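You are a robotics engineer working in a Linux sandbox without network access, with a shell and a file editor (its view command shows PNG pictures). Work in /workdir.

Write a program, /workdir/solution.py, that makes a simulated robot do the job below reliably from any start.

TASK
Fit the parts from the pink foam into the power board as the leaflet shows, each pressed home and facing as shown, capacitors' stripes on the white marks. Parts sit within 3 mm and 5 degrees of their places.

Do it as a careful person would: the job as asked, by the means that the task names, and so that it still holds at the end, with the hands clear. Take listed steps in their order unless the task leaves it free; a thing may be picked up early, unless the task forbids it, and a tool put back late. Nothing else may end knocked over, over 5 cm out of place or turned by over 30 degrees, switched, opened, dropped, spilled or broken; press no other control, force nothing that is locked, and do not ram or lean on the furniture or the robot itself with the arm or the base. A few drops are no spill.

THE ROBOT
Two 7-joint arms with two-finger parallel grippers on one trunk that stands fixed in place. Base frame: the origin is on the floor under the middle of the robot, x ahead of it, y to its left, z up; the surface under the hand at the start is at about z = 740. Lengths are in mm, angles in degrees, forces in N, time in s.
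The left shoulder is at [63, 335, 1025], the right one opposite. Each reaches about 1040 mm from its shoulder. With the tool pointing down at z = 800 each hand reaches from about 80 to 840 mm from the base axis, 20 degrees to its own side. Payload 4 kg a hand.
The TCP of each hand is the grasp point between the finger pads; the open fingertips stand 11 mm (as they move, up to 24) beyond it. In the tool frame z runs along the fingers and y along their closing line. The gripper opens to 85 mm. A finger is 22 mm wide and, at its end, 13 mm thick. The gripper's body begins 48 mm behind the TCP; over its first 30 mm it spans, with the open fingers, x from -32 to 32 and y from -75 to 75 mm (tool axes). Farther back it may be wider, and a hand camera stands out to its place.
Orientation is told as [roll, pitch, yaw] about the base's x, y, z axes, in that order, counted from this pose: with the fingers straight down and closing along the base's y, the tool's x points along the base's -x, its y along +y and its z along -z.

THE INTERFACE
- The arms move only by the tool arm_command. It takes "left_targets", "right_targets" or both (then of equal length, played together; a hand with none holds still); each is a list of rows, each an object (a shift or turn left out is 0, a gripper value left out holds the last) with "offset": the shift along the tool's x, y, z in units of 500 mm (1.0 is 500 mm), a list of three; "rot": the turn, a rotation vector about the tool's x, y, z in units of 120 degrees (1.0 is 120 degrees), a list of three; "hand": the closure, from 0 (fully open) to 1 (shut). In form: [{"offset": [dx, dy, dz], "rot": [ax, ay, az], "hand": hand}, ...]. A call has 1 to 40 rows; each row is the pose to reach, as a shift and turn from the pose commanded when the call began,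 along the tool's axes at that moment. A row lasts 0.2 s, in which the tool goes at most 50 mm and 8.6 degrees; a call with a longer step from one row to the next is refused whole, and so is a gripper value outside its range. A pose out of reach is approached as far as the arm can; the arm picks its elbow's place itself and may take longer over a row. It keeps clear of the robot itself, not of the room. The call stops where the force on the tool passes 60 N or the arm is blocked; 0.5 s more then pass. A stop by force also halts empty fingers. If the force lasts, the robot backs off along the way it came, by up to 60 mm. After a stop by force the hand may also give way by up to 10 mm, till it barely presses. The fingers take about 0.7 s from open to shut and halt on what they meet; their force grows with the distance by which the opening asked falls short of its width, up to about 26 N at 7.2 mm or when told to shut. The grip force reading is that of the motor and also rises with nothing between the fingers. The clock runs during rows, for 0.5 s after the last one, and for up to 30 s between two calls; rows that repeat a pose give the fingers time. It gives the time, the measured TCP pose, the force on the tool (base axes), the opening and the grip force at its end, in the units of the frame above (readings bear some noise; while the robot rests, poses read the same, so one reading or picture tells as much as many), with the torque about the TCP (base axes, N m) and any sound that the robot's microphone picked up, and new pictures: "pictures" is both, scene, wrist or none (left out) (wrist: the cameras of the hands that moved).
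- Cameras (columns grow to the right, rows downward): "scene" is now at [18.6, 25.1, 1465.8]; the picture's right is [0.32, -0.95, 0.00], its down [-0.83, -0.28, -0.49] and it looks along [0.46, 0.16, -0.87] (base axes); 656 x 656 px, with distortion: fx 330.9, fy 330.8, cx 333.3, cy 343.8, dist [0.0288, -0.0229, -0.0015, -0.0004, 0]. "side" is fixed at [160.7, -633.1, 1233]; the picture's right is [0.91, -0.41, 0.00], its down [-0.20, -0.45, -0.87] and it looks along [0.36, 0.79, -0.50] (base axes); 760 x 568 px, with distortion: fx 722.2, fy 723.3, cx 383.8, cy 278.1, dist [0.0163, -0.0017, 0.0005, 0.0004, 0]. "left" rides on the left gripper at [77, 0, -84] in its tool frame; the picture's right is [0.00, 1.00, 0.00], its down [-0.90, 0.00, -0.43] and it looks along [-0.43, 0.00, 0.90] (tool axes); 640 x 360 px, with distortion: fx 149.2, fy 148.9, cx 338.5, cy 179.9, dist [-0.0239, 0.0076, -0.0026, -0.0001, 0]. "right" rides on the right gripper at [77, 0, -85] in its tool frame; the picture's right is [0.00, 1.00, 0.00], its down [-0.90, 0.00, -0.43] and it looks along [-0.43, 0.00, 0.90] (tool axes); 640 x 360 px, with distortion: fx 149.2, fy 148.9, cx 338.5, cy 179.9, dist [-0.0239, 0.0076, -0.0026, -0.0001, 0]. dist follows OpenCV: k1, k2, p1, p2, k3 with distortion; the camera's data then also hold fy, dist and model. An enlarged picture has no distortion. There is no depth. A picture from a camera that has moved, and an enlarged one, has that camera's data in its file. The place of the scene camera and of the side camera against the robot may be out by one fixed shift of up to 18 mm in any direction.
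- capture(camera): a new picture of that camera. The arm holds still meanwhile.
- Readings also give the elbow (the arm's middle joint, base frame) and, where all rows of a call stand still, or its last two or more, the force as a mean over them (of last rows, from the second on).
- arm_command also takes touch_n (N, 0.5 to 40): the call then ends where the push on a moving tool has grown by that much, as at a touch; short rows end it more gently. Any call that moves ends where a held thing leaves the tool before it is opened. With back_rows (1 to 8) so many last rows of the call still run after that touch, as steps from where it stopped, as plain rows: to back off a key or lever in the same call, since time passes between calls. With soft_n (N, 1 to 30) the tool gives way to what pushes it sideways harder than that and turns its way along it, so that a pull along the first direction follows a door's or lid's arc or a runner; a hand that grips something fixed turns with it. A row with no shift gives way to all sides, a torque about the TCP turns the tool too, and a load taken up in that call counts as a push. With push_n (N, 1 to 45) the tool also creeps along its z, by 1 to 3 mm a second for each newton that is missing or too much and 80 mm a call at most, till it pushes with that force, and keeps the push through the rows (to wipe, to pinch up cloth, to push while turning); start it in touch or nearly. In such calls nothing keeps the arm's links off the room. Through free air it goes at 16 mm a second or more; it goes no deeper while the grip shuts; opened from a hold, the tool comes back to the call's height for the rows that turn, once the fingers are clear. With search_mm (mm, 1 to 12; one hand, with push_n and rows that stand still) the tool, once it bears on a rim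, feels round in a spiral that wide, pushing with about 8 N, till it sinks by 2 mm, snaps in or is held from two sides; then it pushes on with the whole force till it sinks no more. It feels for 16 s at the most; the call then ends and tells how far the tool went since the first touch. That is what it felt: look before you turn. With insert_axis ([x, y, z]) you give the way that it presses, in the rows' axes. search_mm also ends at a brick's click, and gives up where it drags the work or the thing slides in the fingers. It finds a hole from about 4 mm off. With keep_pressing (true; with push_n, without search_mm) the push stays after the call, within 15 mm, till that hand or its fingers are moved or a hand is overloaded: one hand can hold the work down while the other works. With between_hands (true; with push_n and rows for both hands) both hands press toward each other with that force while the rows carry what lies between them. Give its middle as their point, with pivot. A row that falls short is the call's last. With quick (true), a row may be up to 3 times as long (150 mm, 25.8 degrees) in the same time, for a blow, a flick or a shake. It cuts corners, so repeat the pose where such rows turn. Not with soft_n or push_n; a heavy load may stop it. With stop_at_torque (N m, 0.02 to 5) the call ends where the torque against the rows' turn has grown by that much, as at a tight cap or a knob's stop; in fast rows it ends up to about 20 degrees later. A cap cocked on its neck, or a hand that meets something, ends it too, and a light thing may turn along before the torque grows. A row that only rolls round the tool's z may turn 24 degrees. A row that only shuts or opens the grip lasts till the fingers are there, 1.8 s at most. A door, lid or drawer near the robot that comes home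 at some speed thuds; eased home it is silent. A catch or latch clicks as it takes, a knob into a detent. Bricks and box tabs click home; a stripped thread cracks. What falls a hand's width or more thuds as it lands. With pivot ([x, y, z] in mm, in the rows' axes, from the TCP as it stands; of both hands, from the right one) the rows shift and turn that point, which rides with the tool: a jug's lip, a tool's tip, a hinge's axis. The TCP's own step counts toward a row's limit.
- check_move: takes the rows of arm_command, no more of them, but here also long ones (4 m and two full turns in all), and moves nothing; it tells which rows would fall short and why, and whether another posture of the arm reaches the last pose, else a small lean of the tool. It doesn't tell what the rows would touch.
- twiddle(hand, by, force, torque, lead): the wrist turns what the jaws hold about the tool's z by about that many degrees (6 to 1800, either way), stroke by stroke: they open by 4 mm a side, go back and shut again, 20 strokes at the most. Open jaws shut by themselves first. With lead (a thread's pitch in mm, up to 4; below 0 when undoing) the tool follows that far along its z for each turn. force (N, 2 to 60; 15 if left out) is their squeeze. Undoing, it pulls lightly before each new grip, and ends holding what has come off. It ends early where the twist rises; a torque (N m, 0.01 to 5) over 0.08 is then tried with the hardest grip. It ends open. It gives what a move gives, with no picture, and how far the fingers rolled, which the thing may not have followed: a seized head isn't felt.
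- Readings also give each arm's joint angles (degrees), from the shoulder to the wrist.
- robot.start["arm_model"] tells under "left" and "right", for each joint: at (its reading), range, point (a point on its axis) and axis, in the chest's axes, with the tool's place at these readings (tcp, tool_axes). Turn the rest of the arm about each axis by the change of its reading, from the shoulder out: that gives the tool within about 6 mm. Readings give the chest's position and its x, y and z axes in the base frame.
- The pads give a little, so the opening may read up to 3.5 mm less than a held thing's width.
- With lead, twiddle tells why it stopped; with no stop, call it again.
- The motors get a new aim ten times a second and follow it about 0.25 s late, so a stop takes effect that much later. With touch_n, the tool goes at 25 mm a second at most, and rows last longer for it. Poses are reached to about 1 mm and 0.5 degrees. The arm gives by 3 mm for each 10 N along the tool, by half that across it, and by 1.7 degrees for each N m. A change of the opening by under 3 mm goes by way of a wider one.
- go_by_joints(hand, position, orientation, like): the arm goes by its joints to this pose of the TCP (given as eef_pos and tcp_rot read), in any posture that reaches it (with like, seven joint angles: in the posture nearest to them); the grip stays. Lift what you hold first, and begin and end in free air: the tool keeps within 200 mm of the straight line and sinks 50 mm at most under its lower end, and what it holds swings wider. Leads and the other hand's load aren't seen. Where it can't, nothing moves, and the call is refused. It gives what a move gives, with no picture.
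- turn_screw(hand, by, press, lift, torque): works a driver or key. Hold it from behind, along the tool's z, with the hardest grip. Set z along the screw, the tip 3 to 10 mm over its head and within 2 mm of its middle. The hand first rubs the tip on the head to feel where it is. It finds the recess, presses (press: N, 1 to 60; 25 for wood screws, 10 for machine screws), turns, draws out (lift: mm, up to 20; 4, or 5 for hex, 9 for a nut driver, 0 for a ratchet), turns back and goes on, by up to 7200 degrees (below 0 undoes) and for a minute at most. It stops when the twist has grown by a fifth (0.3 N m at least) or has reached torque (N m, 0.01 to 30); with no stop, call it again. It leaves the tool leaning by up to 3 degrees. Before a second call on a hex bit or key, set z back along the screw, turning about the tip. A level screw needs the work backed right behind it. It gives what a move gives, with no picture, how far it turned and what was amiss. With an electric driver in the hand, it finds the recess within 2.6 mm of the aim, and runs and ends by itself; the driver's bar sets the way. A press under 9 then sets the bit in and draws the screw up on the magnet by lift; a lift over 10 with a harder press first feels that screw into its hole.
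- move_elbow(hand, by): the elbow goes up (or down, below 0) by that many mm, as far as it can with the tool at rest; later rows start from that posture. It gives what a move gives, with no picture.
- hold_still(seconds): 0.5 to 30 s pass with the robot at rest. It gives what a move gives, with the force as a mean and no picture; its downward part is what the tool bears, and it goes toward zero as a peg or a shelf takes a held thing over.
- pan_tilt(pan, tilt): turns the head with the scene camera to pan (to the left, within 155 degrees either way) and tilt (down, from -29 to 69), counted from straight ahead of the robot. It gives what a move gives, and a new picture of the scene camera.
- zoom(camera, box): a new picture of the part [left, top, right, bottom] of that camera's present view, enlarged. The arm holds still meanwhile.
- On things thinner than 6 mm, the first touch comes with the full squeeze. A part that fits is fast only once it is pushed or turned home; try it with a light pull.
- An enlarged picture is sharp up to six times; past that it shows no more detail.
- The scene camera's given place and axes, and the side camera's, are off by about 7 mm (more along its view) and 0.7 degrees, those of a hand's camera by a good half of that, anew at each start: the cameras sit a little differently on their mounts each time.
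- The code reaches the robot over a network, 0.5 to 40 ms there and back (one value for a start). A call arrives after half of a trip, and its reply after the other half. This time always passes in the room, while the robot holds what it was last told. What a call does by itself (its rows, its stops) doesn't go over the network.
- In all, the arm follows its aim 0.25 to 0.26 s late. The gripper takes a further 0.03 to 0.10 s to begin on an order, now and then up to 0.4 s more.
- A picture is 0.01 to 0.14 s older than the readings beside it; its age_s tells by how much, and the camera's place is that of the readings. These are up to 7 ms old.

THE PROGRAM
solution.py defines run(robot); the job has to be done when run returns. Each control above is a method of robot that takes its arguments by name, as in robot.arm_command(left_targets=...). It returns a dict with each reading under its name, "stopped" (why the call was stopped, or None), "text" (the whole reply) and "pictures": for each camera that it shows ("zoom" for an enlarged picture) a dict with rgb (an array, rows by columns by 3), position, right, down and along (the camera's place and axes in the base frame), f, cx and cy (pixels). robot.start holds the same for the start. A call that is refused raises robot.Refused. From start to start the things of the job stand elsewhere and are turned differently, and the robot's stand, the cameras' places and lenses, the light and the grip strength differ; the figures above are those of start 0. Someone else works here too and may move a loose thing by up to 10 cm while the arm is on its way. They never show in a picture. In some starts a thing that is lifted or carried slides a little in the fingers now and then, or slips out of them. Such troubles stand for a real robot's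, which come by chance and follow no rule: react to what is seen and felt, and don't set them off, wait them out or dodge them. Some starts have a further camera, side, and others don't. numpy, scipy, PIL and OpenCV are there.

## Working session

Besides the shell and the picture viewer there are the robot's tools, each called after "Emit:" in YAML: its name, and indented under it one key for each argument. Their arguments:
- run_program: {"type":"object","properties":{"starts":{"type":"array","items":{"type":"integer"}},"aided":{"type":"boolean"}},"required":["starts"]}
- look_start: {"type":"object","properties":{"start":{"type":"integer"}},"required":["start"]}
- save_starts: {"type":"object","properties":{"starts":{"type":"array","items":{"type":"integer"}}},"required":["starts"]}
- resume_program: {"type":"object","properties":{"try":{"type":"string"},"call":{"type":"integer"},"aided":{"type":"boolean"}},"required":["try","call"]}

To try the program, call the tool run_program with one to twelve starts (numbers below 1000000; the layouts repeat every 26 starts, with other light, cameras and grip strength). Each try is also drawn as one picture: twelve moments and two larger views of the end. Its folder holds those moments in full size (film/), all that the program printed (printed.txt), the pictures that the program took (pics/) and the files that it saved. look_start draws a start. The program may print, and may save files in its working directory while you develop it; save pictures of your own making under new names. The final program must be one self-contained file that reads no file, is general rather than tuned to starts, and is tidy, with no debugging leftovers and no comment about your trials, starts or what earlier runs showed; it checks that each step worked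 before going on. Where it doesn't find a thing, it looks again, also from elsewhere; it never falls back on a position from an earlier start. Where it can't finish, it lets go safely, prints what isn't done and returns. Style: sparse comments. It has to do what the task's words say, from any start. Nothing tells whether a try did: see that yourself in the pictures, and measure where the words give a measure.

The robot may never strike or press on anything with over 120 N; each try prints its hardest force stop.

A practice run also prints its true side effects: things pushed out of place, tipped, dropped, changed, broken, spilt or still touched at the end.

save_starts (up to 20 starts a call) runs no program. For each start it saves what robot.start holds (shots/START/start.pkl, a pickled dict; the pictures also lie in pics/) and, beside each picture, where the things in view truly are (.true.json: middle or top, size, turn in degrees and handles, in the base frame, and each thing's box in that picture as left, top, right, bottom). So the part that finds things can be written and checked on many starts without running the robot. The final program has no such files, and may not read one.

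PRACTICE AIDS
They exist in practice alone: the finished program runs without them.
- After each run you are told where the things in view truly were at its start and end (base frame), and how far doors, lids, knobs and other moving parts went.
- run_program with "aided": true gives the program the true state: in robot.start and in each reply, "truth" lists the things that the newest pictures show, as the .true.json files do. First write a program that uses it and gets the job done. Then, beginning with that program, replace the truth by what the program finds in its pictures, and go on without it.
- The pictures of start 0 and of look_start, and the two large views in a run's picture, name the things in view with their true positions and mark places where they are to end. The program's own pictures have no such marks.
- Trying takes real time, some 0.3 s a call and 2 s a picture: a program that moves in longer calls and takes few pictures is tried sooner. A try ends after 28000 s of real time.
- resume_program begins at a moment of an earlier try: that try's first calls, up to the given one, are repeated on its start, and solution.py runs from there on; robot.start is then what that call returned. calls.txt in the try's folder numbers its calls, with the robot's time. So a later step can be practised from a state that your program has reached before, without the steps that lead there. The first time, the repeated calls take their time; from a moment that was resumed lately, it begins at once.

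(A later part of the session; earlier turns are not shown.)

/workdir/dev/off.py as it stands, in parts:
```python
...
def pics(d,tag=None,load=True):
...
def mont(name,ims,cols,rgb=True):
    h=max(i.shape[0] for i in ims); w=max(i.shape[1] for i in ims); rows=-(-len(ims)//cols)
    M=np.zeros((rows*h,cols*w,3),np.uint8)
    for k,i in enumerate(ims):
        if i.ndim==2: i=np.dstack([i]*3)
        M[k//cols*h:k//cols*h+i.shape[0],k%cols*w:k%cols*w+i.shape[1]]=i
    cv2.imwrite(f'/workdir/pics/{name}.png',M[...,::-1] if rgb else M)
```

Emit:
run_program:
  starts: [1,2,9,10,13,15,16,19,20,21,22,24]
  aided: true

```text
start 1: the program ran to its end; ended at 53 s after 56 calls; force stops 0; side effects: none; picture: runs/012_start1/film.png
truly, at the start (base frame, mm): bare power board middle [507.0, 209.0, 755.0], turned 87.0 degrees; mains connector middle [531.0, -140.0, 747.0], turned -141.0 degrees; output connector middle [288.0, 83.0, 745.0], turned 129.0 degrees; mains capacitor middle [553.0, -2.0, 745.0], turned 128.0 degrees; mains capacitor middle [278.0, -294.0, 745.0], turned 75.0 degrees; film capacitor middle [358.0, -359.0, 744.0], turned 148.0 degrees; relay middle [464.0, -358.0, 747.0], turned 160.0 degrees; rectifier middle [443.0, -145.0, 760.0], turned -90.0 degrees; electrolytic capacitor middle [264.0, -256.0, 747.0], turned 136.0 degrees; electrolytic capacitor middle [281.0, -77.0, 746.0], turned 62.0 degrees; electrolytic capacitor middle [557.0, -122.0, 748.0], turned 92.0 degrees; electrolytic capacitor middle [290.0, -202.0, 748.0], turned -89.0 degrees; electrolytic capacitor middle [347.0, 90.0, 748.0], turned 46.0 degrees; line choke middle [600.0, -218.0, 749.0], turned -38.0 degrees; line choke middle [272.0,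 -174.0, 749.0], turned 154.0 degrees; standby transformer middle [487.0, 23.0, 751.0], turned 56.0 degrees
truly, at the end (base frame, mm): bare power board middle [507.0, 209.0, 755.0], turned 87.0 degrees; mains connector middle [531.0, -140.0, 747.0], turned -141.0 degrees; output connector middle [288.0, 83.0, 745.0], turned 129.0 degrees; mains capacitor middle [553.0, -2.0, 745.0], turned 128.0 degrees; mains capacitor middle [278.0, -294.0, 745.0], turned 75.0 degrees; film capacitor middle [358.0, -359.0, 744.0], turned 148.0 degrees; relay middle [464.0, -358.0, 747.0], turned 160.0 degrees; rectifier middle [443.0, -145.0, 760.0], turned -90.0 degrees; electrolytic capacitor middle [264.0, -256.0, 747.0], turned 136.0 degrees; electrolytic capacitor middle [281.0, -77.0, 746.0], turned 62.0 degrees; electrolytic capacitor middle [557.0, -122.0, 748.0], turned 92.0 degrees; electrolytic capacitor middle [290.0, -202.0, 748.0], turned -89.0 degrees; electrolytic capacitor middle [347.0, 90.0, 748.0], turned 46.0 degrees; line choke middle [600.0, -218.0, 749.0], turned -38.0 degrees; line choke middle [272.0, -174.0, 749.0], turned 154.0 degrees; standby transformer middle [487.0, 23.0, 751.0], turned 56.0 degrees

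start 2: the program ran to its end; ended at 48 s after 55 calls; force stops 0; side effects: none; picture: runs/012_start2/film.png
truly, at the start (base frame, mm): bare power board middle [459.0, 258.0, 755.0], turned 74.0 degrees; mains connector middle [318.0, -354.0, 745.0], turned 167.0 degrees; output connector middle [568.0, 47.0, 745.0], turned -165.0 degrees; mains capacitor middle [327.0, 52.0, 745.0], turned 38.0 degrees; mains capacitor middle [343.0, -288.0, 745.0], turned -170.0 degrees; film capacitor middle [601.0, -12.0, 744.0], turned -12.0 degrees; relay middle [300.0, -156.0, 747.0], turned -134.0 degrees; rectifier middle [443.0, -95.0, 760.0], turned -90.0 degrees; electrolytic capacitor middle [562.0, 13.0, 747.0], turned 114.0 degrees; electrolytic capacitor middle [474.0, -310.0, 747.0], turned -170.0 degrees; electrolytic capacitor middle [491.0, -60.0, 764.0], turned -65.0 degrees; electrolytic capacitor middle [587.0, -288.0, 748.0], turned -123.0 degrees; electrolytic capacitor middle [266.0, -212.0, 748.0], turned 125.0 degrees; line choke middle [549.0, -184.0, 749.0], turned 91.0 degrees; line choke middle [302.0, -22.0, 749.0], turned -72.0 degrees; standby transformer middle [297.0, -243.0, 751.0], turned -59.0 degrees
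truly, at the end (base frame, mm): bare power board middle [459.0, 258.0, 755.0], turned 74.0 degrees; mains connector middle [318.0, -354.0, 745.0], turned 167.0 degrees; output connector middle [568.0, 47.0, 745.0], turned -165.0 degrees; mains capacitor middle [327.0, 52.0, 745.0], turned 38.0 degrees; mains capacitor middle [343.0, -288.0, 745.0], turned -170.0 degrees; film capacitor middle [601.0, -12.0, 744.0], turned -12.0 degrees; relay middle [300.0, -156.0, 747.0], turned -134.0 degrees; rectifier middle [443.0, -95.0, 760.0], turned -90.0 degrees; electrolytic capacitor middle [562.0, 13.0, 747.0], turned 114.0 degrees; electrolytic capacitor middle [474.0, -310.0, 747.0], turned -170.0 degrees; electrolytic capacitor middle [491.0, -60.0, 764.0], turned -65.0 degrees; electrolytic capacitor middle [587.0, -288.0, 748.0], turned -123.0 degrees; electrolytic capacitor middle [266.0, -212.0, 748.0], turned 125.0 degrees; line choke middle [549.0, -184.0, 749.0], turned 91.0 degrees; line choke middle [302.0, -22.0, 749.0], turned -72.0 degrees; standby transformer middle [297.0, -243.0, 751.0], turned -59.0 degrees

start 9: the program ran to its end; ended at 52 s after 57 calls; force stops 0; side effects: none; picture: runs/012_start9/film.png
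truly, at the start (base frame, mm): bare power board middle [661.0, 229.0, 755.0], turned -72.0 degrees; mains connector middle [478.0, -227.0, 745.0], turned -31.0 degrees; output connector middle [549.0, 28.0, 745.0], turned 81.0 degrees; mains capacitor middle [775.0, -73.0, 745.0], turned -112.0 degrees; mains capacitor middle [486.0, -11.0, 745.0], turned -150.0 degrees; film capacitor middle [509.0, -197.0, 744.0], turned 89.0 degrees; relay middle [541.0, -409.0, 747.0], turned -80.0 degrees; rectifier middle [643.0, -145.0, 760.0], turned -90.0 degrees; electrolytic capacitor middle [489.0, -93.0, 746.0], turned -14.0 degrees; electrolytic capacitor middle [472.0, -82.0, 746.0], turned 160.0 degrees; electrolytic capacitor middle [474.0, -204.0, 748.0], turned 56.0 degrees; electrolytic capacitor middle [590.0, -19.0, 748.0], turned 5.0 degrees; electrolytic capacitor middle [745.0, -269.0, 748.0], turned -136.0 degrees; line choke middle [727.0, -204.0, 763.0], turned -162.0 degrees; line choke middle [742.0, 34.0, 749.0], turned -78.0 degrees; standby transformer middle [525.0, 35.0, 751.0], turned -68.0 degrees
truly, at the end (base frame, mm): bare power board middle [661.0, 229.0, 755.0], turned -72.0 degrees; mains connector middle [478.0, -227.0, 745.0], turned -31.0 degrees; output connector middle [549.0, 28.0, 745.0], turned 81.0 degrees; mains capacitor middle [775.0, -73.0, 745.0], turned -112.0 degrees; mains capacitor middle [486.0, -11.0, 745.0], turned -150.0 degrees; film capacitor middle [509.0, -197.0, 744.0], turned 89.0 degrees; relay middle [541.0, -409.0, 747.0], turned -80.0 degrees; rectifier middle [643.0, -145.0, 760.0], turned -90.0 degrees; electrolytic capacitor middle [489.0, -93.0, 746.0], turned -14.0 degrees; electrolytic capacitor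 middle [472.0, -82.0, 746.0], turned 160.0 degrees; electrolytic capacitor middle [474.0, -204.0, 748.0], turned 56.0 degrees; electrolytic capacitor middle [590.0, -19.0, 748.0], turned 5.0 degrees; electrolytic capacitor middle [745.0, -269.0, 748.0], turned -136.0 degrees; line choke middle [727.0, -204.0, 763.0], turned -162.0 degrees; line choke middle [742.0, 34.0, 749.0], turned -78.0 degrees; standby transformer middle [525.0, 35.0, 751.0], turned -68.0 degrees

start 10: the program ran to its end; ended at 54 s after 53 calls; force stops 0; side effects: none; picture: runs/012_start10/film.png
truly, at the start (base frame, mm): bare power board middle [348.0, 244.0, 755.0], turned 0.0 degrees; mains connector middle [361.0, -285.0, 745.0], turned 163.0 degrees; output connector middle [512.0, -344.0, 745.0], turned -169.0 degrees; mains capacitor middle [525.0, 25.0, 745.0], turned 55.0 degrees; mains capacitor middle [269.0, -36.0, 759.0], turned 152.0 degrees; film capacitor middle [242.0, -115.0, 744.0], turned 20.0 degrees; relay middle [353.0, -82.0, 760.0], turned 78.0 degrees; rectifier middle [393.0, -95.0, 760.0], turned -90.0 degrees; electrolytic capacitor middle [249.0, -166.0, 746.0], turned 142.0 degrees; electrolytic capacitor middle [516.0, 92.0, 747.0], turned 39.0 degrees; electrolytic capacitor middle [353.0, -129.0, 764.0], turned 115.0 degrees; electrolytic capacitor middle [346.0, 58.0, 748.0], turned 107.0 degrees; electrolytic capacitor middle [301.0, -291.0, 748.0], turned -30.0 degrees; line choke middle [501.0, -151.0, 749.0], turned 96.0 degrees; line choke middle [535.0, -183.0, 749.0], turned -73.0 degrees; standby transformer middle [226.0, 87.0, 751.0], turned 29.0 degrees
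truly, at the end (base frame, mm): bare power board middle [348.0, 244.0, 755.0], turned 0.0 degrees; mains connector middle [361.0, -285.0, 745.0], turned 163.0 degrees; output connector middle [512.0, -344.0, 745.0], turned -169.0 degrees; mains capacitor middle [525.0, 25.0, 745.0], turned 55.0 degrees; mains capacitor middle [269.0, -36.0, 759.0], turned 152.0 degrees; film capacitor middle [242.0, -115.0, 744.0], turned 20.0 degrees; relay middle [353.0, -82.0, 760.0], turned 78.0 degrees; rectifier middle [393.0, -95.0, 760.0], turned -90.0 degrees; electrolytic capacitor middle [249.0, -166.0, 746.0], turned 142.0 degrees; electrolytic capacitor middle [516.0, 92.0, 747.0], turned 39.0 degrees; electrolytic capacitor middle [353.0, -129.0, 764.0], turned 115.0 degrees; electrolytic capacitor middle [346.0, 58.0, 748.0], turned 107.0 degrees; electrolytic capacitor middle [301.0, -291.0, 748.0], turned -30.0 degrees; line choke middle [501.0, -151.0, 749.0], turned 96.0 degrees; line choke middle [535.0, -183.0, 749.0], turned -73.0 degrees; standby transformer middle [226.0, 87.0, 751.0], turned 29.0 degrees

start 13: the program ran to its end; ended at 70 s after 60 calls; force stops 0; side effects: none; picture: runs/012_start13/film.png
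truly, at the start (base frame, mm): bare power board middle [420.0, 337.0, 755.0], turned -90.0 degrees; mains connector middle [314.0, -14.0, 745.0], turned 177.0 degrees; output connector middle [527.0, -99.0, 756.0], turned 28.0 degrees; mains capacitor middle [288.0, 34.0, 745.0], turned 175.0 degrees; mains capacitor middle [317.0, -221.0, 745.0], turned 169.0 degrees; film capacitor middle [564.0, -155.0, 744.0], turned -134.0 degrees; relay middle [266.0, -105.0, 747.0], turned 123.0 degrees; rectifier middle [443.0, 5.0, 760.0], turned -90.0 degrees; electrolytic capacitor middle [589.0, 245.0, 747.0], turned 18.0 degrees; electrolytic capacitor middle [373.0, 152.0, 747.0], turned 52.0 degrees; electrolytic capacitor middle [576.0, -190.0, 748.0], turned -85.0 degrees; electrolytic capacitor middle [542.0, -67.0, 748.0], turned -151.0 degrees; electrolytic capacitor middle [557.0, 5.0, 748.0], turned 10.0 degrees; line choke middle [465.0, 170.0, 749.0], turned 52.0 degrees; line choke middle [277.0, 61.0, 754.0], turned 84.0 degrees; standby transformer middle [524.0, 168.0, 751.0], turned 55.0 degrees
truly, at the end (base frame, mm): bare power board middle [420.0, 337.0, 755.0], turned -90.0 degrees; mains connector middle [314.0, -14.0, 745.0], turned 177.0 degrees; output connector middle [527.0, -99.0, 756.0], turned 28.0 degrees; mains capacitor middle [288.0, 34.0, 745.0], turned 175.0 degrees; mains capacitor middle [317.0, -221.0, 745.0], turned 169.0 degrees; film capacitor middle [564.0, -155.0, 744.0], turned -134.0 degrees; relay middle [266.0, -105.0, 747.0], turned 123.0 degrees; rectifier middle [443.0, 5.0, 760.0], turned -90.0 degrees; electrolytic capacitor middle [589.0, 245.0, 747.0], turned 18.0 degrees; electrolytic capacitor middle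 [373.0, 152.0, 747.0], turned 52.0 degrees; electrolytic capacitor middle [576.0, -190.0, 748.0], turned -85.0 degrees; electrolytic capacitor middle [542.0, -67.0, 748.0], turned -151.0 degrees; electrolytic capacitor middle [557.0, 5.0, 748.0], turned 10.0 degrees; line choke middle [465.0, 170.0, 749.0], turned 52.0 degrees; line choke middle [277.0, 61.0, 754.0], turned 84.0 degrees; standby transformer middle [524.0, 168.0, 751.0], turned 55.0 degrees

start 15: the program ran to its end; ended at 49 s after 57 calls; force stops 0; side effects: none; picture: runs/012_start15/film.png
truly, at the start (base frame, mm): bare power board middle [532.0, 276.0, 755.0], turned -178.0 degrees; mains connector middle [679.0, -36.0, 745.0], turned 57.0 degrees; output connector middle [690.0, -86.0, 745.0], turned -33.0 degrees; mains capacitor middle [358.0, 192.0, 745.0], turned -7.0 degrees; mains capacitor middle [643.0, 133.0, 745.0], turned -93.0 degrees; film capacitor middle [394.0, 141.0, 744.0], turned -91.0 degrees; relay middle [353.0, -120.0, 747.0], turned -85.0 degrees; rectifier middle [493.0, 5.0, 760.0], turned -90.0 degrees; electrolytic capacitor middle [333.0, 105.0, 747.0], turned 133.0 degrees; electrolytic capacitor middle [552.0, -204.0, 747.0], turned -83.0 degrees; electrolytic capacitor middle [345.0, 81.0, 748.0], turned -18.0 degrees; electrolytic capacitor middle [654.0, 19.0, 748.0], turned -73.0 degrees; electrolytic capacitor middle [605.0, -80.0, 748.0], turned 7.0 degrees; line choke middle [678.0, 72.0, 749.0], turned -104.0 degrees; line choke middle [475.0, -172.0, 753.0], turned 3.0 degrees; standby transformer middle [449.0, 118.0, 759.0], turned 108.0 degrees
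truly, at the end (base frame, mm): bare power board middle [532.0, 276.0, 755.0], turned -178.0 degrees; mains connector middle [679.0, -36.0, 745.0], turned 57.0 degrees; output connector middle [690.0, -86.0, 745.0], turned -33.0 degrees; mains capacitor middle [358.0, 192.0, 745.0], turned -7.0 degrees; mains capacitor middle [643.0, 133.0, 745.0], turned -93.0 degrees; film capacitor middle [394.0, 141.0, 744.0], turned -91.0 degrees; relay middle [353.0, -120.0, 747.0], turned -85.0 degrees; rectifier middle [493.0, 5.0, 760.0], turned -90.0 degrees; electrolytic capacitor middle [333.0, 105.0, 747.0], turned 133.0 degrees; electrolytic capacitor middle [552.0, -204.0, 747.0], turned -83.0 degrees; electrolytic capacitor middle [345.0, 81.0, 748.0], turned -18.0 degrees; electrolytic capacitor middle [654.0, 19.0, 748.0], turned -73.0 degrees; electrolytic capacitor middle [605.0, -80.0, 748.0], turned 7.0 degrees; line choke middle [678.0, 72.0, 749.0], turned -104.0 degrees; line choke middle [475.0, -172.0, 753.0], turned 3.0 degrees; standby transformer middle [449.0, 118.0, 759.0], turned 108.0 degrees

start 16: the program ran to its end; ended at 53 s after 57 calls; force stops 0; side effects: none; picture: runs/012_start16/film.png
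truly, at the start (base frame, mm): bare power board middle [562.0, 257.0, 755.0], turned -113.0 degrees; mains connector middle [438.0, -336.0, 745.0], turned 161.0 degrees; output connector middle [586.0, -337.0, 745.0], turned 99.0 degrees; mains capacitor middle [552.0, 30.0, 745.0], turned 103.0 degrees; mains capacitor middle [438.0, 7.0, 745.0], turned 130.0 degrees; film capacitor middle [742.0, -19.0, 744.0], turned 99.0 degrees; relay middle [462.0, -259.0, 747.0], turned 3.0 degrees; rectifier middle [593.0, -95.0, 760.0], turned -90.0 degrees; electrolytic capacitor middle [454.0, -33.0, 746.0], turned -91.0 degrees; electrolytic capacitor middle [453.0, -152.0, 747.0], turned -97.0 degrees; electrolytic capacitor middle [424.0, -195.0, 748.0], turned 97.0 degrees; electrolytic capacitor middle [721.0, -4.0, 748.0], turned -62.0 degrees; electrolytic capacitor middle [689.0, -211.0, 748.0], turned 95.0 degrees; line choke middle [415.0, -84.0, 749.0], turned 58.0 degrees; line choke middle [526.0, 58.0, 749.0], turned -65.0 degrees; standby transformer middle [578.0, -307.0, 751.0], turned -84.0 degrees
truly, at the end (base frame, mm): bare power board middle [562.0, 257.0, 755.0], turned -113.0 degrees; mains connector middle [438.0, -336.0, 745.0], turned 161.0 degrees; output connector middle [586.0, -337.0, 745.0], turned 99.0 degrees; mains capacitor middle [552.0, 30.0, 745.0], turned 103.0 degrees; mains capacitor middle [438.0, 7.0, 745.0], turned 130.0 degrees; film capacitor middle [742.0, -19.0, 744.0], turned 99.0 degrees; relay middle [462.0, -259.0, 747.0], turned 3.0 degrees; rectifier middle [593.0, -95.0, 760.0], turned -90.0 degrees; electrolytic capacitor middle [454.0, -33.0, 746.0], turned -91.0 degrees; electrolytic capacitor middle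 [453.0, -152.0, 747.0], turned -97.0 degrees; electrolytic capacitor middle [424.0, -195.0, 748.0], turned 97.0 degrees; electrolytic capacitor middle [721.0, -4.0, 748.0], turned -62.0 degrees; electrolytic capacitor middle [689.0, -211.0, 748.0], turned 95.0 degrees; line choke middle [415.0, -84.0, 749.0], turned 58.0 degrees; line choke middle [526.0, 58.0, 749.0], turned -65.0 degrees; standby transformer middle [578.0, -307.0, 751.0], turned -84.0 degrees

start 19: the program ran to its end; ended at 49 s after 57 calls; force stops 0; side effects: none; picture: runs/012_start19/film.png
truly, at the start (base frame, mm): bare power board middle [565.0, 333.0, 755.0], turned 102.0 degrees; mains connector middle [595.0, -298.0, 745.0], turned -150.0 degrees; output connector middle [620.0, -269.0, 745.0], turned 141.0 degrees; mains capacitor middle [387.0, -77.0, 745.0], turned 98.0 degrees; mains capacitor middle [656.0, 10.0, 745.0], turned -37.0 degrees; film capacitor middle [397.0, 284.0, 744.0], turned 84.0 degrees; relay middle [442.0, 164.0, 747.0], turned 41.0 degrees; rectifier middle [543.0, -45.0, 760.0], turned -90.0 degrees; electrolytic capacitor middle [589.0, 105.0, 747.0], turned -117.0 degrees; electrolytic capacitor middle [741.0, -25.0, 747.0], turned -142.0 degrees; electrolytic capacitor middle [403.0, 65.0, 748.0], turned -88.0 degrees; electrolytic capacitor middle [661.0, -19.0, 748.0], turned 120.0 degrees; electrolytic capacitor middle [401.0, -25.0, 748.0], turned 5.0 degrees; line choke middle [383.0, -215.0, 749.0], turned 86.0 degrees; line choke middle [402.0, -178.0, 749.0], turned -115.0 degrees; standby transformer middle [697.0, 155.0, 751.0], turned 50.0 degrees
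truly, at the end (base frame, mm): bare power board middle [565.0, 333.0, 755.0], turned 102.0 degrees; mains connector middle [595.0, -298.0, 745.0], turned -150.0 degrees; output connector middle [620.0, -269.0, 745.0], turned 141.0 degrees; mains capacitor middle [387.0, -77.0, 745.0], turned 98.0 degrees; mains capacitor middle [656.0, 10.0, 745.0], turned -37.0 degrees; film capacitor middle [397.0, 284.0, 744.0], turned 84.0 degrees; relay middle [442.0, 164.0, 747.0], turned 41.0 degrees; rectifier middle [543.0, -45.0, 760.0], turned -90.0 degrees; electrolytic capacitor middle [589.0, 105.0, 747.0], turned -117.0 degrees; electrolytic capacitor middle [741.0, -25.0, 747.0], turned -142.0 degrees; electrolytic capacitor middle [403.0, 65.0, 748.0], turned -88.0 degrees; electrolytic capacitor middle [661.0, -19.0, 748.0], turned 120.0 degrees; electrolytic capacitor middle [401.0, -25.0, 748.0], turned 5.0 degrees; line choke middle [383.0, -215.0, 749.0], turned 86.0 degrees; line choke middle [402.0, -178.0, 749.0], turned -115.0 degrees; standby transformer middle [697.0, 155.0, 751.0], turned 50.0 degrees

start 20: the program ran to its end; ended at 60 s after 57 calls; force stops 0; side effects: none; picture: runs/012_start20/film.png
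truly, at the start (base frame, mm): bare power board middle [414.0, 175.0, 755.0], turned -88.0 degrees; mains connector middle [515.0, -327.0, 745.0], turned 42.0 degrees; output connector middle [307.0, -266.0, 745.0], turned -170.0 degrees; mains capacitor middle [594.0, -181.0, 745.0], turned -144.0 degrees; mains capacitor middle [402.0, -24.0, 749.0], turned 166.0 degrees; film capacitor middle [573.0, -131.0, 744.0], turned -163.0 degrees; relay middle [598.0, 1.0, 747.0], turned -118.0 degrees; rectifier middle [444.0, -145.0, 760.0], turned -89.0 degrees; electrolytic capacitor middle [278.0, -55.0, 746.0], turned 146.0 degrees; electrolytic capacitor middle [615.0, 171.0, 746.0], turned -114.0 degrees; electrolytic capacitor middle [590.0, -46.0, 748.0], turned -1.0 degrees; electrolytic capacitor middle [329.0, -8.0, 748.0], turned -95.0 degrees; electrolytic capacitor middle [355.0, -6.0, 748.0], turned 179.0 degrees; line choke middle [288.0, -330.0, 749.0], turned -27.0 degrees; line choke middle [554.0, -312.0, 749.0], turned 124.0 degrees; standby transformer middle [526.0, -73.0, 760.0], turned 152.0 degrees
truly, at the end (base frame, mm): bare power board middle [414.0, 175.0, 755.0], turned -88.0 degrees; mains connector middle [515.0, -327.0, 745.0], turned 42.0 degrees; output connector middle [307.0, -266.0, 745.0], turned -170.0 degrees; mains capacitor middle [594.0, -181.0, 745.0], turned -144.0 degrees; mains capacitor middle [402.0, -24.0, 749.0], turned 166.0 degrees; film capacitor middle [573.0, -131.0, 744.0], turned -163.0 degrees; relay middle [598.0, 1.0, 747.0], turned -118.0 degrees; rectifier middle [444.0, -145.0, 760.0], turned -89.0 degrees; electrolytic capacitor middle [278.0, -55.0, 746.0], turned 146.0 degrees; electrolytic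 capacitor middle [615.0, 171.0, 746.0], turned -114.0 degrees; electrolytic capacitor middle [590.0, -46.0, 748.0], turned -1.0 degrees; electrolytic capacitor middle [329.0, -8.0, 748.0], turned -95.0 degrees; electrolytic capacitor middle [355.0, -6.0, 748.0], turned 179.0 degrees; line choke middle [288.0, -330.0, 749.0], turned -27.0 degrees; line choke middle [554.0, -312.0, 749.0], turned 124.0 degrees; standby transformer middle [526.0, -73.0, 760.0], turned 152.0 degrees

start 21: the program ran to its end; ended at 43 s after 53 calls; force stops 0; side effects: none; picture: runs/012_start21/film.png
truly, at the start (base frame, mm): bare power board middle [440.0, 300.0, 755.0], turned -96.0 degrees; mains connector middle [522.0, -294.0, 745.0], turned 132.0 degrees; output connector middle [237.0, -167.0, 745.0], turned 14.0 degrees; mains capacitor middle [536.0, -30.0, 745.0], turned 149.0 degrees; mains capacitor middle [516.0, -112.0, 745.0], turned 20.0 degrees; film capacitor middle [291.0, 70.0, 744.0], turned 38.0 degrees; relay middle [219.0, -114.0, 747.0], turned 33.0 degrees; rectifier middle [393.0, -95.0, 760.0], turned -90.0 degrees; electrolytic capacitor middle [258.0, -228.0, 746.0], turned -89.0 degrees; electrolytic capacitor middle [231.0, -30.0, 746.0], turned 63.0 degrees; electrolytic capacitor middle [454.0, -265.0, 752.0], turned -6.0 degrees; electrolytic capacitor middle [385.0, -317.0, 748.0], turned 103.0 degrees; electrolytic capacitor middle [282.0, -310.0, 748.0], turned -44.0 degrees; line choke middle [308.0, -257.0, 762.0], turned 118.0 degrees; line choke middle [454.0, 44.0, 749.0], turned 25.0 degrees; standby transformer middle [248.0, 71.0, 751.0], turned -171.0 degrees
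truly, at the end (base frame, mm): bare power board middle [440.0, 300.0, 755.0], turned -96.0 degrees; mains connector middle [522.0, -294.0, 745.0], turned 132.0 degrees; output connector middle [237.0, -167.0, 745.0], turned 14.0 degrees; mains capacitor middle [536.0, -30.0, 745.0], turned 149.0 degrees; mains capacitor middle [516.0, -112.0, 745.0], turned 20.0 degrees; film capacitor middle [291.0, 70.0, 744.0], turned 38.0 degrees; relay middle [219.0, -114.0, 747.0], turned 33.0 degrees; rectifier middle [393.0, -95.0, 760.0], turned -90.0 degrees; electrolytic capacitor middle [258.0, -228.0, 746.0], turned -89.0 degrees; electrolytic capacitor middle [231.0, -30.0, 746.0], turned 63.0 degrees; electrolytic capacitor middle [454.0, -265.0, 752.0], turned -6.0 degrees; electrolytic capacitor middle [385.0, -317.0, 748.0], turned 103.0 degrees; electrolytic capacitor middle [282.0, -310.0, 748.0], turned -44.0 degrees; line choke middle [308.0, -257.0, 762.0], turned 118.0 degrees; line choke middle [454.0, 44.0, 749.0], turned 25.0 degrees; standby transformer middle [248.0, 71.0, 751.0], turned -171.0 degrees

start 22: the program ran to its end; ended at 53 s after 57 calls; force stops 0; side effects: none; picture: runs/012_start22/film.png
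truly, at the start (base frame, mm): bare power board middle [487.0, 248.0, 755.0], turned 66.0 degrees; mains connector middle [349.0, -238.0, 745.0], turned 62.0 degrees; output connector middle [649.0, 41.0, 745.0], turned -107.0 degrees; mains capacitor middle [325.0, -7.0, 745.0], turned 32.0 degrees; mains capacitor middle [324.0, -97.0, 752.0], turned -7.0 degrees; film capacitor middle [624.0, -242.0, 744.0], turned 160.0 degrees; relay middle [346.0, -178.0, 747.0], turned -76.0 degrees; rectifier middle [494.0, -95.0, 760.0], turned -90.0 degrees; electrolytic capacitor middle [471.0, 29.0, 746.0], turned -1.0 degrees; electrolytic capacitor middle [323.0, -132.0, 747.0], turned 13.0 degrees; electrolytic capacitor middle [350.0, -299.0, 748.0], turned -162.0 degrees; electrolytic capacitor middle [452.0, 53.0, 748.0], turned -73.0 degrees; electrolytic capacitor middle [477.0, -278.0, 748.0], turned 75.0 degrees; line choke middle [330.0, -71.0, 749.0], turned 173.0 degrees; line choke middle [334.0, -317.0, 749.0], turned 21.0 degrees; standby transformer middle [656.0, -14.0, 751.0], turned -110.0 degrees
truly, at the end (base frame, mm): bare power board middle [487.0, 248.0, 755.0], turned 66.0 degrees; mains connector middle [349.0, -238.0, 745.0], turned 62.0 degrees; output connector middle [649.0, 41.0, 745.0], turned -107.0 degrees; mains capacitor middle [325.0, -7.0, 745.0], turned 32.0 degrees; mains capacitor middle [324.0, -97.0, 752.0], turned -7.0 degrees; film capacitor middle [624.0, -242.0, 744.0], turned 160.0 degrees; relay middle [346.0, -178.0, 747.0], turned -76.0 degrees; rectifier middle [494.0, -95.0, 760.0], turned -90.0 degrees; electrolytic capacitor middle [471.0, 29.0, 746.0], turned -1.0 degrees; electrolytic capacitor middle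 [323.0, -132.0, 747.0], turned 13.0 degrees; electrolytic capacitor middle [350.0, -299.0, 748.0], turned -162.0 degrees; electrolytic capacitor middle [452.0, 53.0, 748.0], turned -73.0 degrees; electrolytic capacitor middle [477.0, -278.0, 748.0], turned 75.0 degrees; line choke middle [330.0, -71.0, 749.0], turned 173.0 degrees; line choke middle [334.0, -317.0, 749.0], turned 21.0 degrees; standby transformer middle [656.0, -14.0, 751.0], turned -110.0 degrees

start 24: the program ran to its end; ended at 57 s after 57 calls; force stops 0; side effects: none; picture: runs/012_start24/film.png
truly, at the start (base frame, mm): bare power board middle [407.0, 124.0, 755.0], turned -88.0 degrees; mains connector middle [574.0, -208.0, 745.0], turned 90.0 degrees; output connector middle [273.0, -155.0, 745.0], turned 136.0 degrees; mains capacitor middle [263.0, -319.0, 745.0], turned -75.0 degrees; mains capacitor middle [339.0, -409.0, 745.0], turned 110.0 degrees; film capacitor middle [313.0, -353.0, 749.0], turned -102.0 degrees; relay middle [559.0, -374.0, 747.0], turned 14.0 degrees; rectifier middle [443.0, -195.0, 760.0], turned -90.0 degrees; electrolytic capacitor middle [568.0, -64.0, 747.0], turned 33.0 degrees; electrolytic capacitor middle [558.0, -311.0, 747.0], turned 58.0 degrees; electrolytic capacitor middle [598.0, 90.0, 748.0], turned -42.0 degrees; electrolytic capacitor middle [550.0, 13.0, 748.0], turned 138.0 degrees; electrolytic capacitor middle [352.0, -64.0, 748.0], turned -38.0 degrees; line choke middle [355.0, -259.0, 762.0], turned 83.0 degrees; line choke middle [453.0, -65.0, 749.0], turned 171.0 degrees; standby transformer middle [598.0, -254.0, 751.0], turned -5.0 degrees
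truly, at the end (base frame, mm): bare power board middle [407.0, 124.0, 755.0], turned -88.0 degrees; mains connector middle [574.0, -208.0, 745.0], turned 90.0 degrees; output connector middle [273.0, -155.0, 745.0], turned 136.0 degrees; mains capacitor middle [263.0, -319.0, 745.0], turned -75.0 degrees; mains capacitor middle [339.0, -409.0, 745.0], turned 110.0 degrees; film capacitor middle [313.0, -353.0, 749.0], turned -102.0 degrees; relay middle [559.0, -374.0, 747.0], turned 14.0 degrees; rectifier middle [443.0, -195.0, 760.0], turned -90.0 degrees; electrolytic capacitor middle [568.0, -64.0, 747.0], turned 33.0 degrees; electrolytic capacitor middle [558.0, -311.0, 747.0], turned 58.0 degrees; electrolytic capacitor middle [598.0, 90.0, 748.0], turned -42.0 degrees; electrolytic capacitor middle [550.0, 13.0, 748.0], turned 138.0 degrees; electrolytic capacitor middle [352.0, -64.0, 748.0], turned -38.0 degrees; line choke middle [355.0, -259.0, 762.0], turned 83.0 degrees; line choke middle [453.0, -65.0, 749.0], turned 171.0 degrees; standby transformer middle [598.0, -254.0, 751.0], turned -5.0 degrees
```

```bash
cd /workdir; for s in 1 2 9 10 13 15 16 19 20 21 22 24; do tail -1 runs/012_start$s/log.txt | cut -c1-30; grep -c -E 'True|cannot' runs/012_start$s/log.txt; grep -E 'arm_|go_b' runs/012_start$s/log.txt | tail -1 | cut -c1-30; done | paste - - - ; python - <<'E'
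import sys; sys.path.insert(0,'dev')
from off import *
P=pics('012_start10','survey')
mont('a',[cv2.resize(p['rgb'],None,fx=.7,fy=.7,interpolation=cv2.INTER_AREA) for p in P],4)
E
```

```text
(358, 640, 3) 379.5	1	#55 arm_ t=52.6 rt=100  L14 [5
(358, 640, 3) 382.2	1	#54 arm_ t=47.6 rt=100  L6 [45
(358, 640, 3) 379.5	0	#56 arm_ t=52.4 rt=87  L14 [66
(358, 640, 3) 382.2	4	#52 arm_ t=54.2 rt=86  L6 [347
(358, 640, 3) 382.2	1	#59 arm_ t=69.6 rt=123  L6 [41
(358, 640, 3) 382.2	0	#56 arm_ t=48.7 rt=84  L14 [53
(358, 640, 3) 382.2	0	#56 arm_ t=52.6 rt=105  L14 [5
(358, 640, 3) 379.5	0	#56 arm_ t=49.0 rt=107  L14 [5
(358, 640, 3) 379.8	2	#56 arm_ t=60.4 rt=107  L6 [41
(358, 640, 3) 382.2	2	#52 arm_ t=43.4 rt=101  L6 [44
(358, 640, 3) 382.2	0	#56 arm_ t=52.7 rt=87  L14 [48
(358, 640, 3) 379.5	1	#56 arm_ t=57.3 rt=116  L14 [4
```

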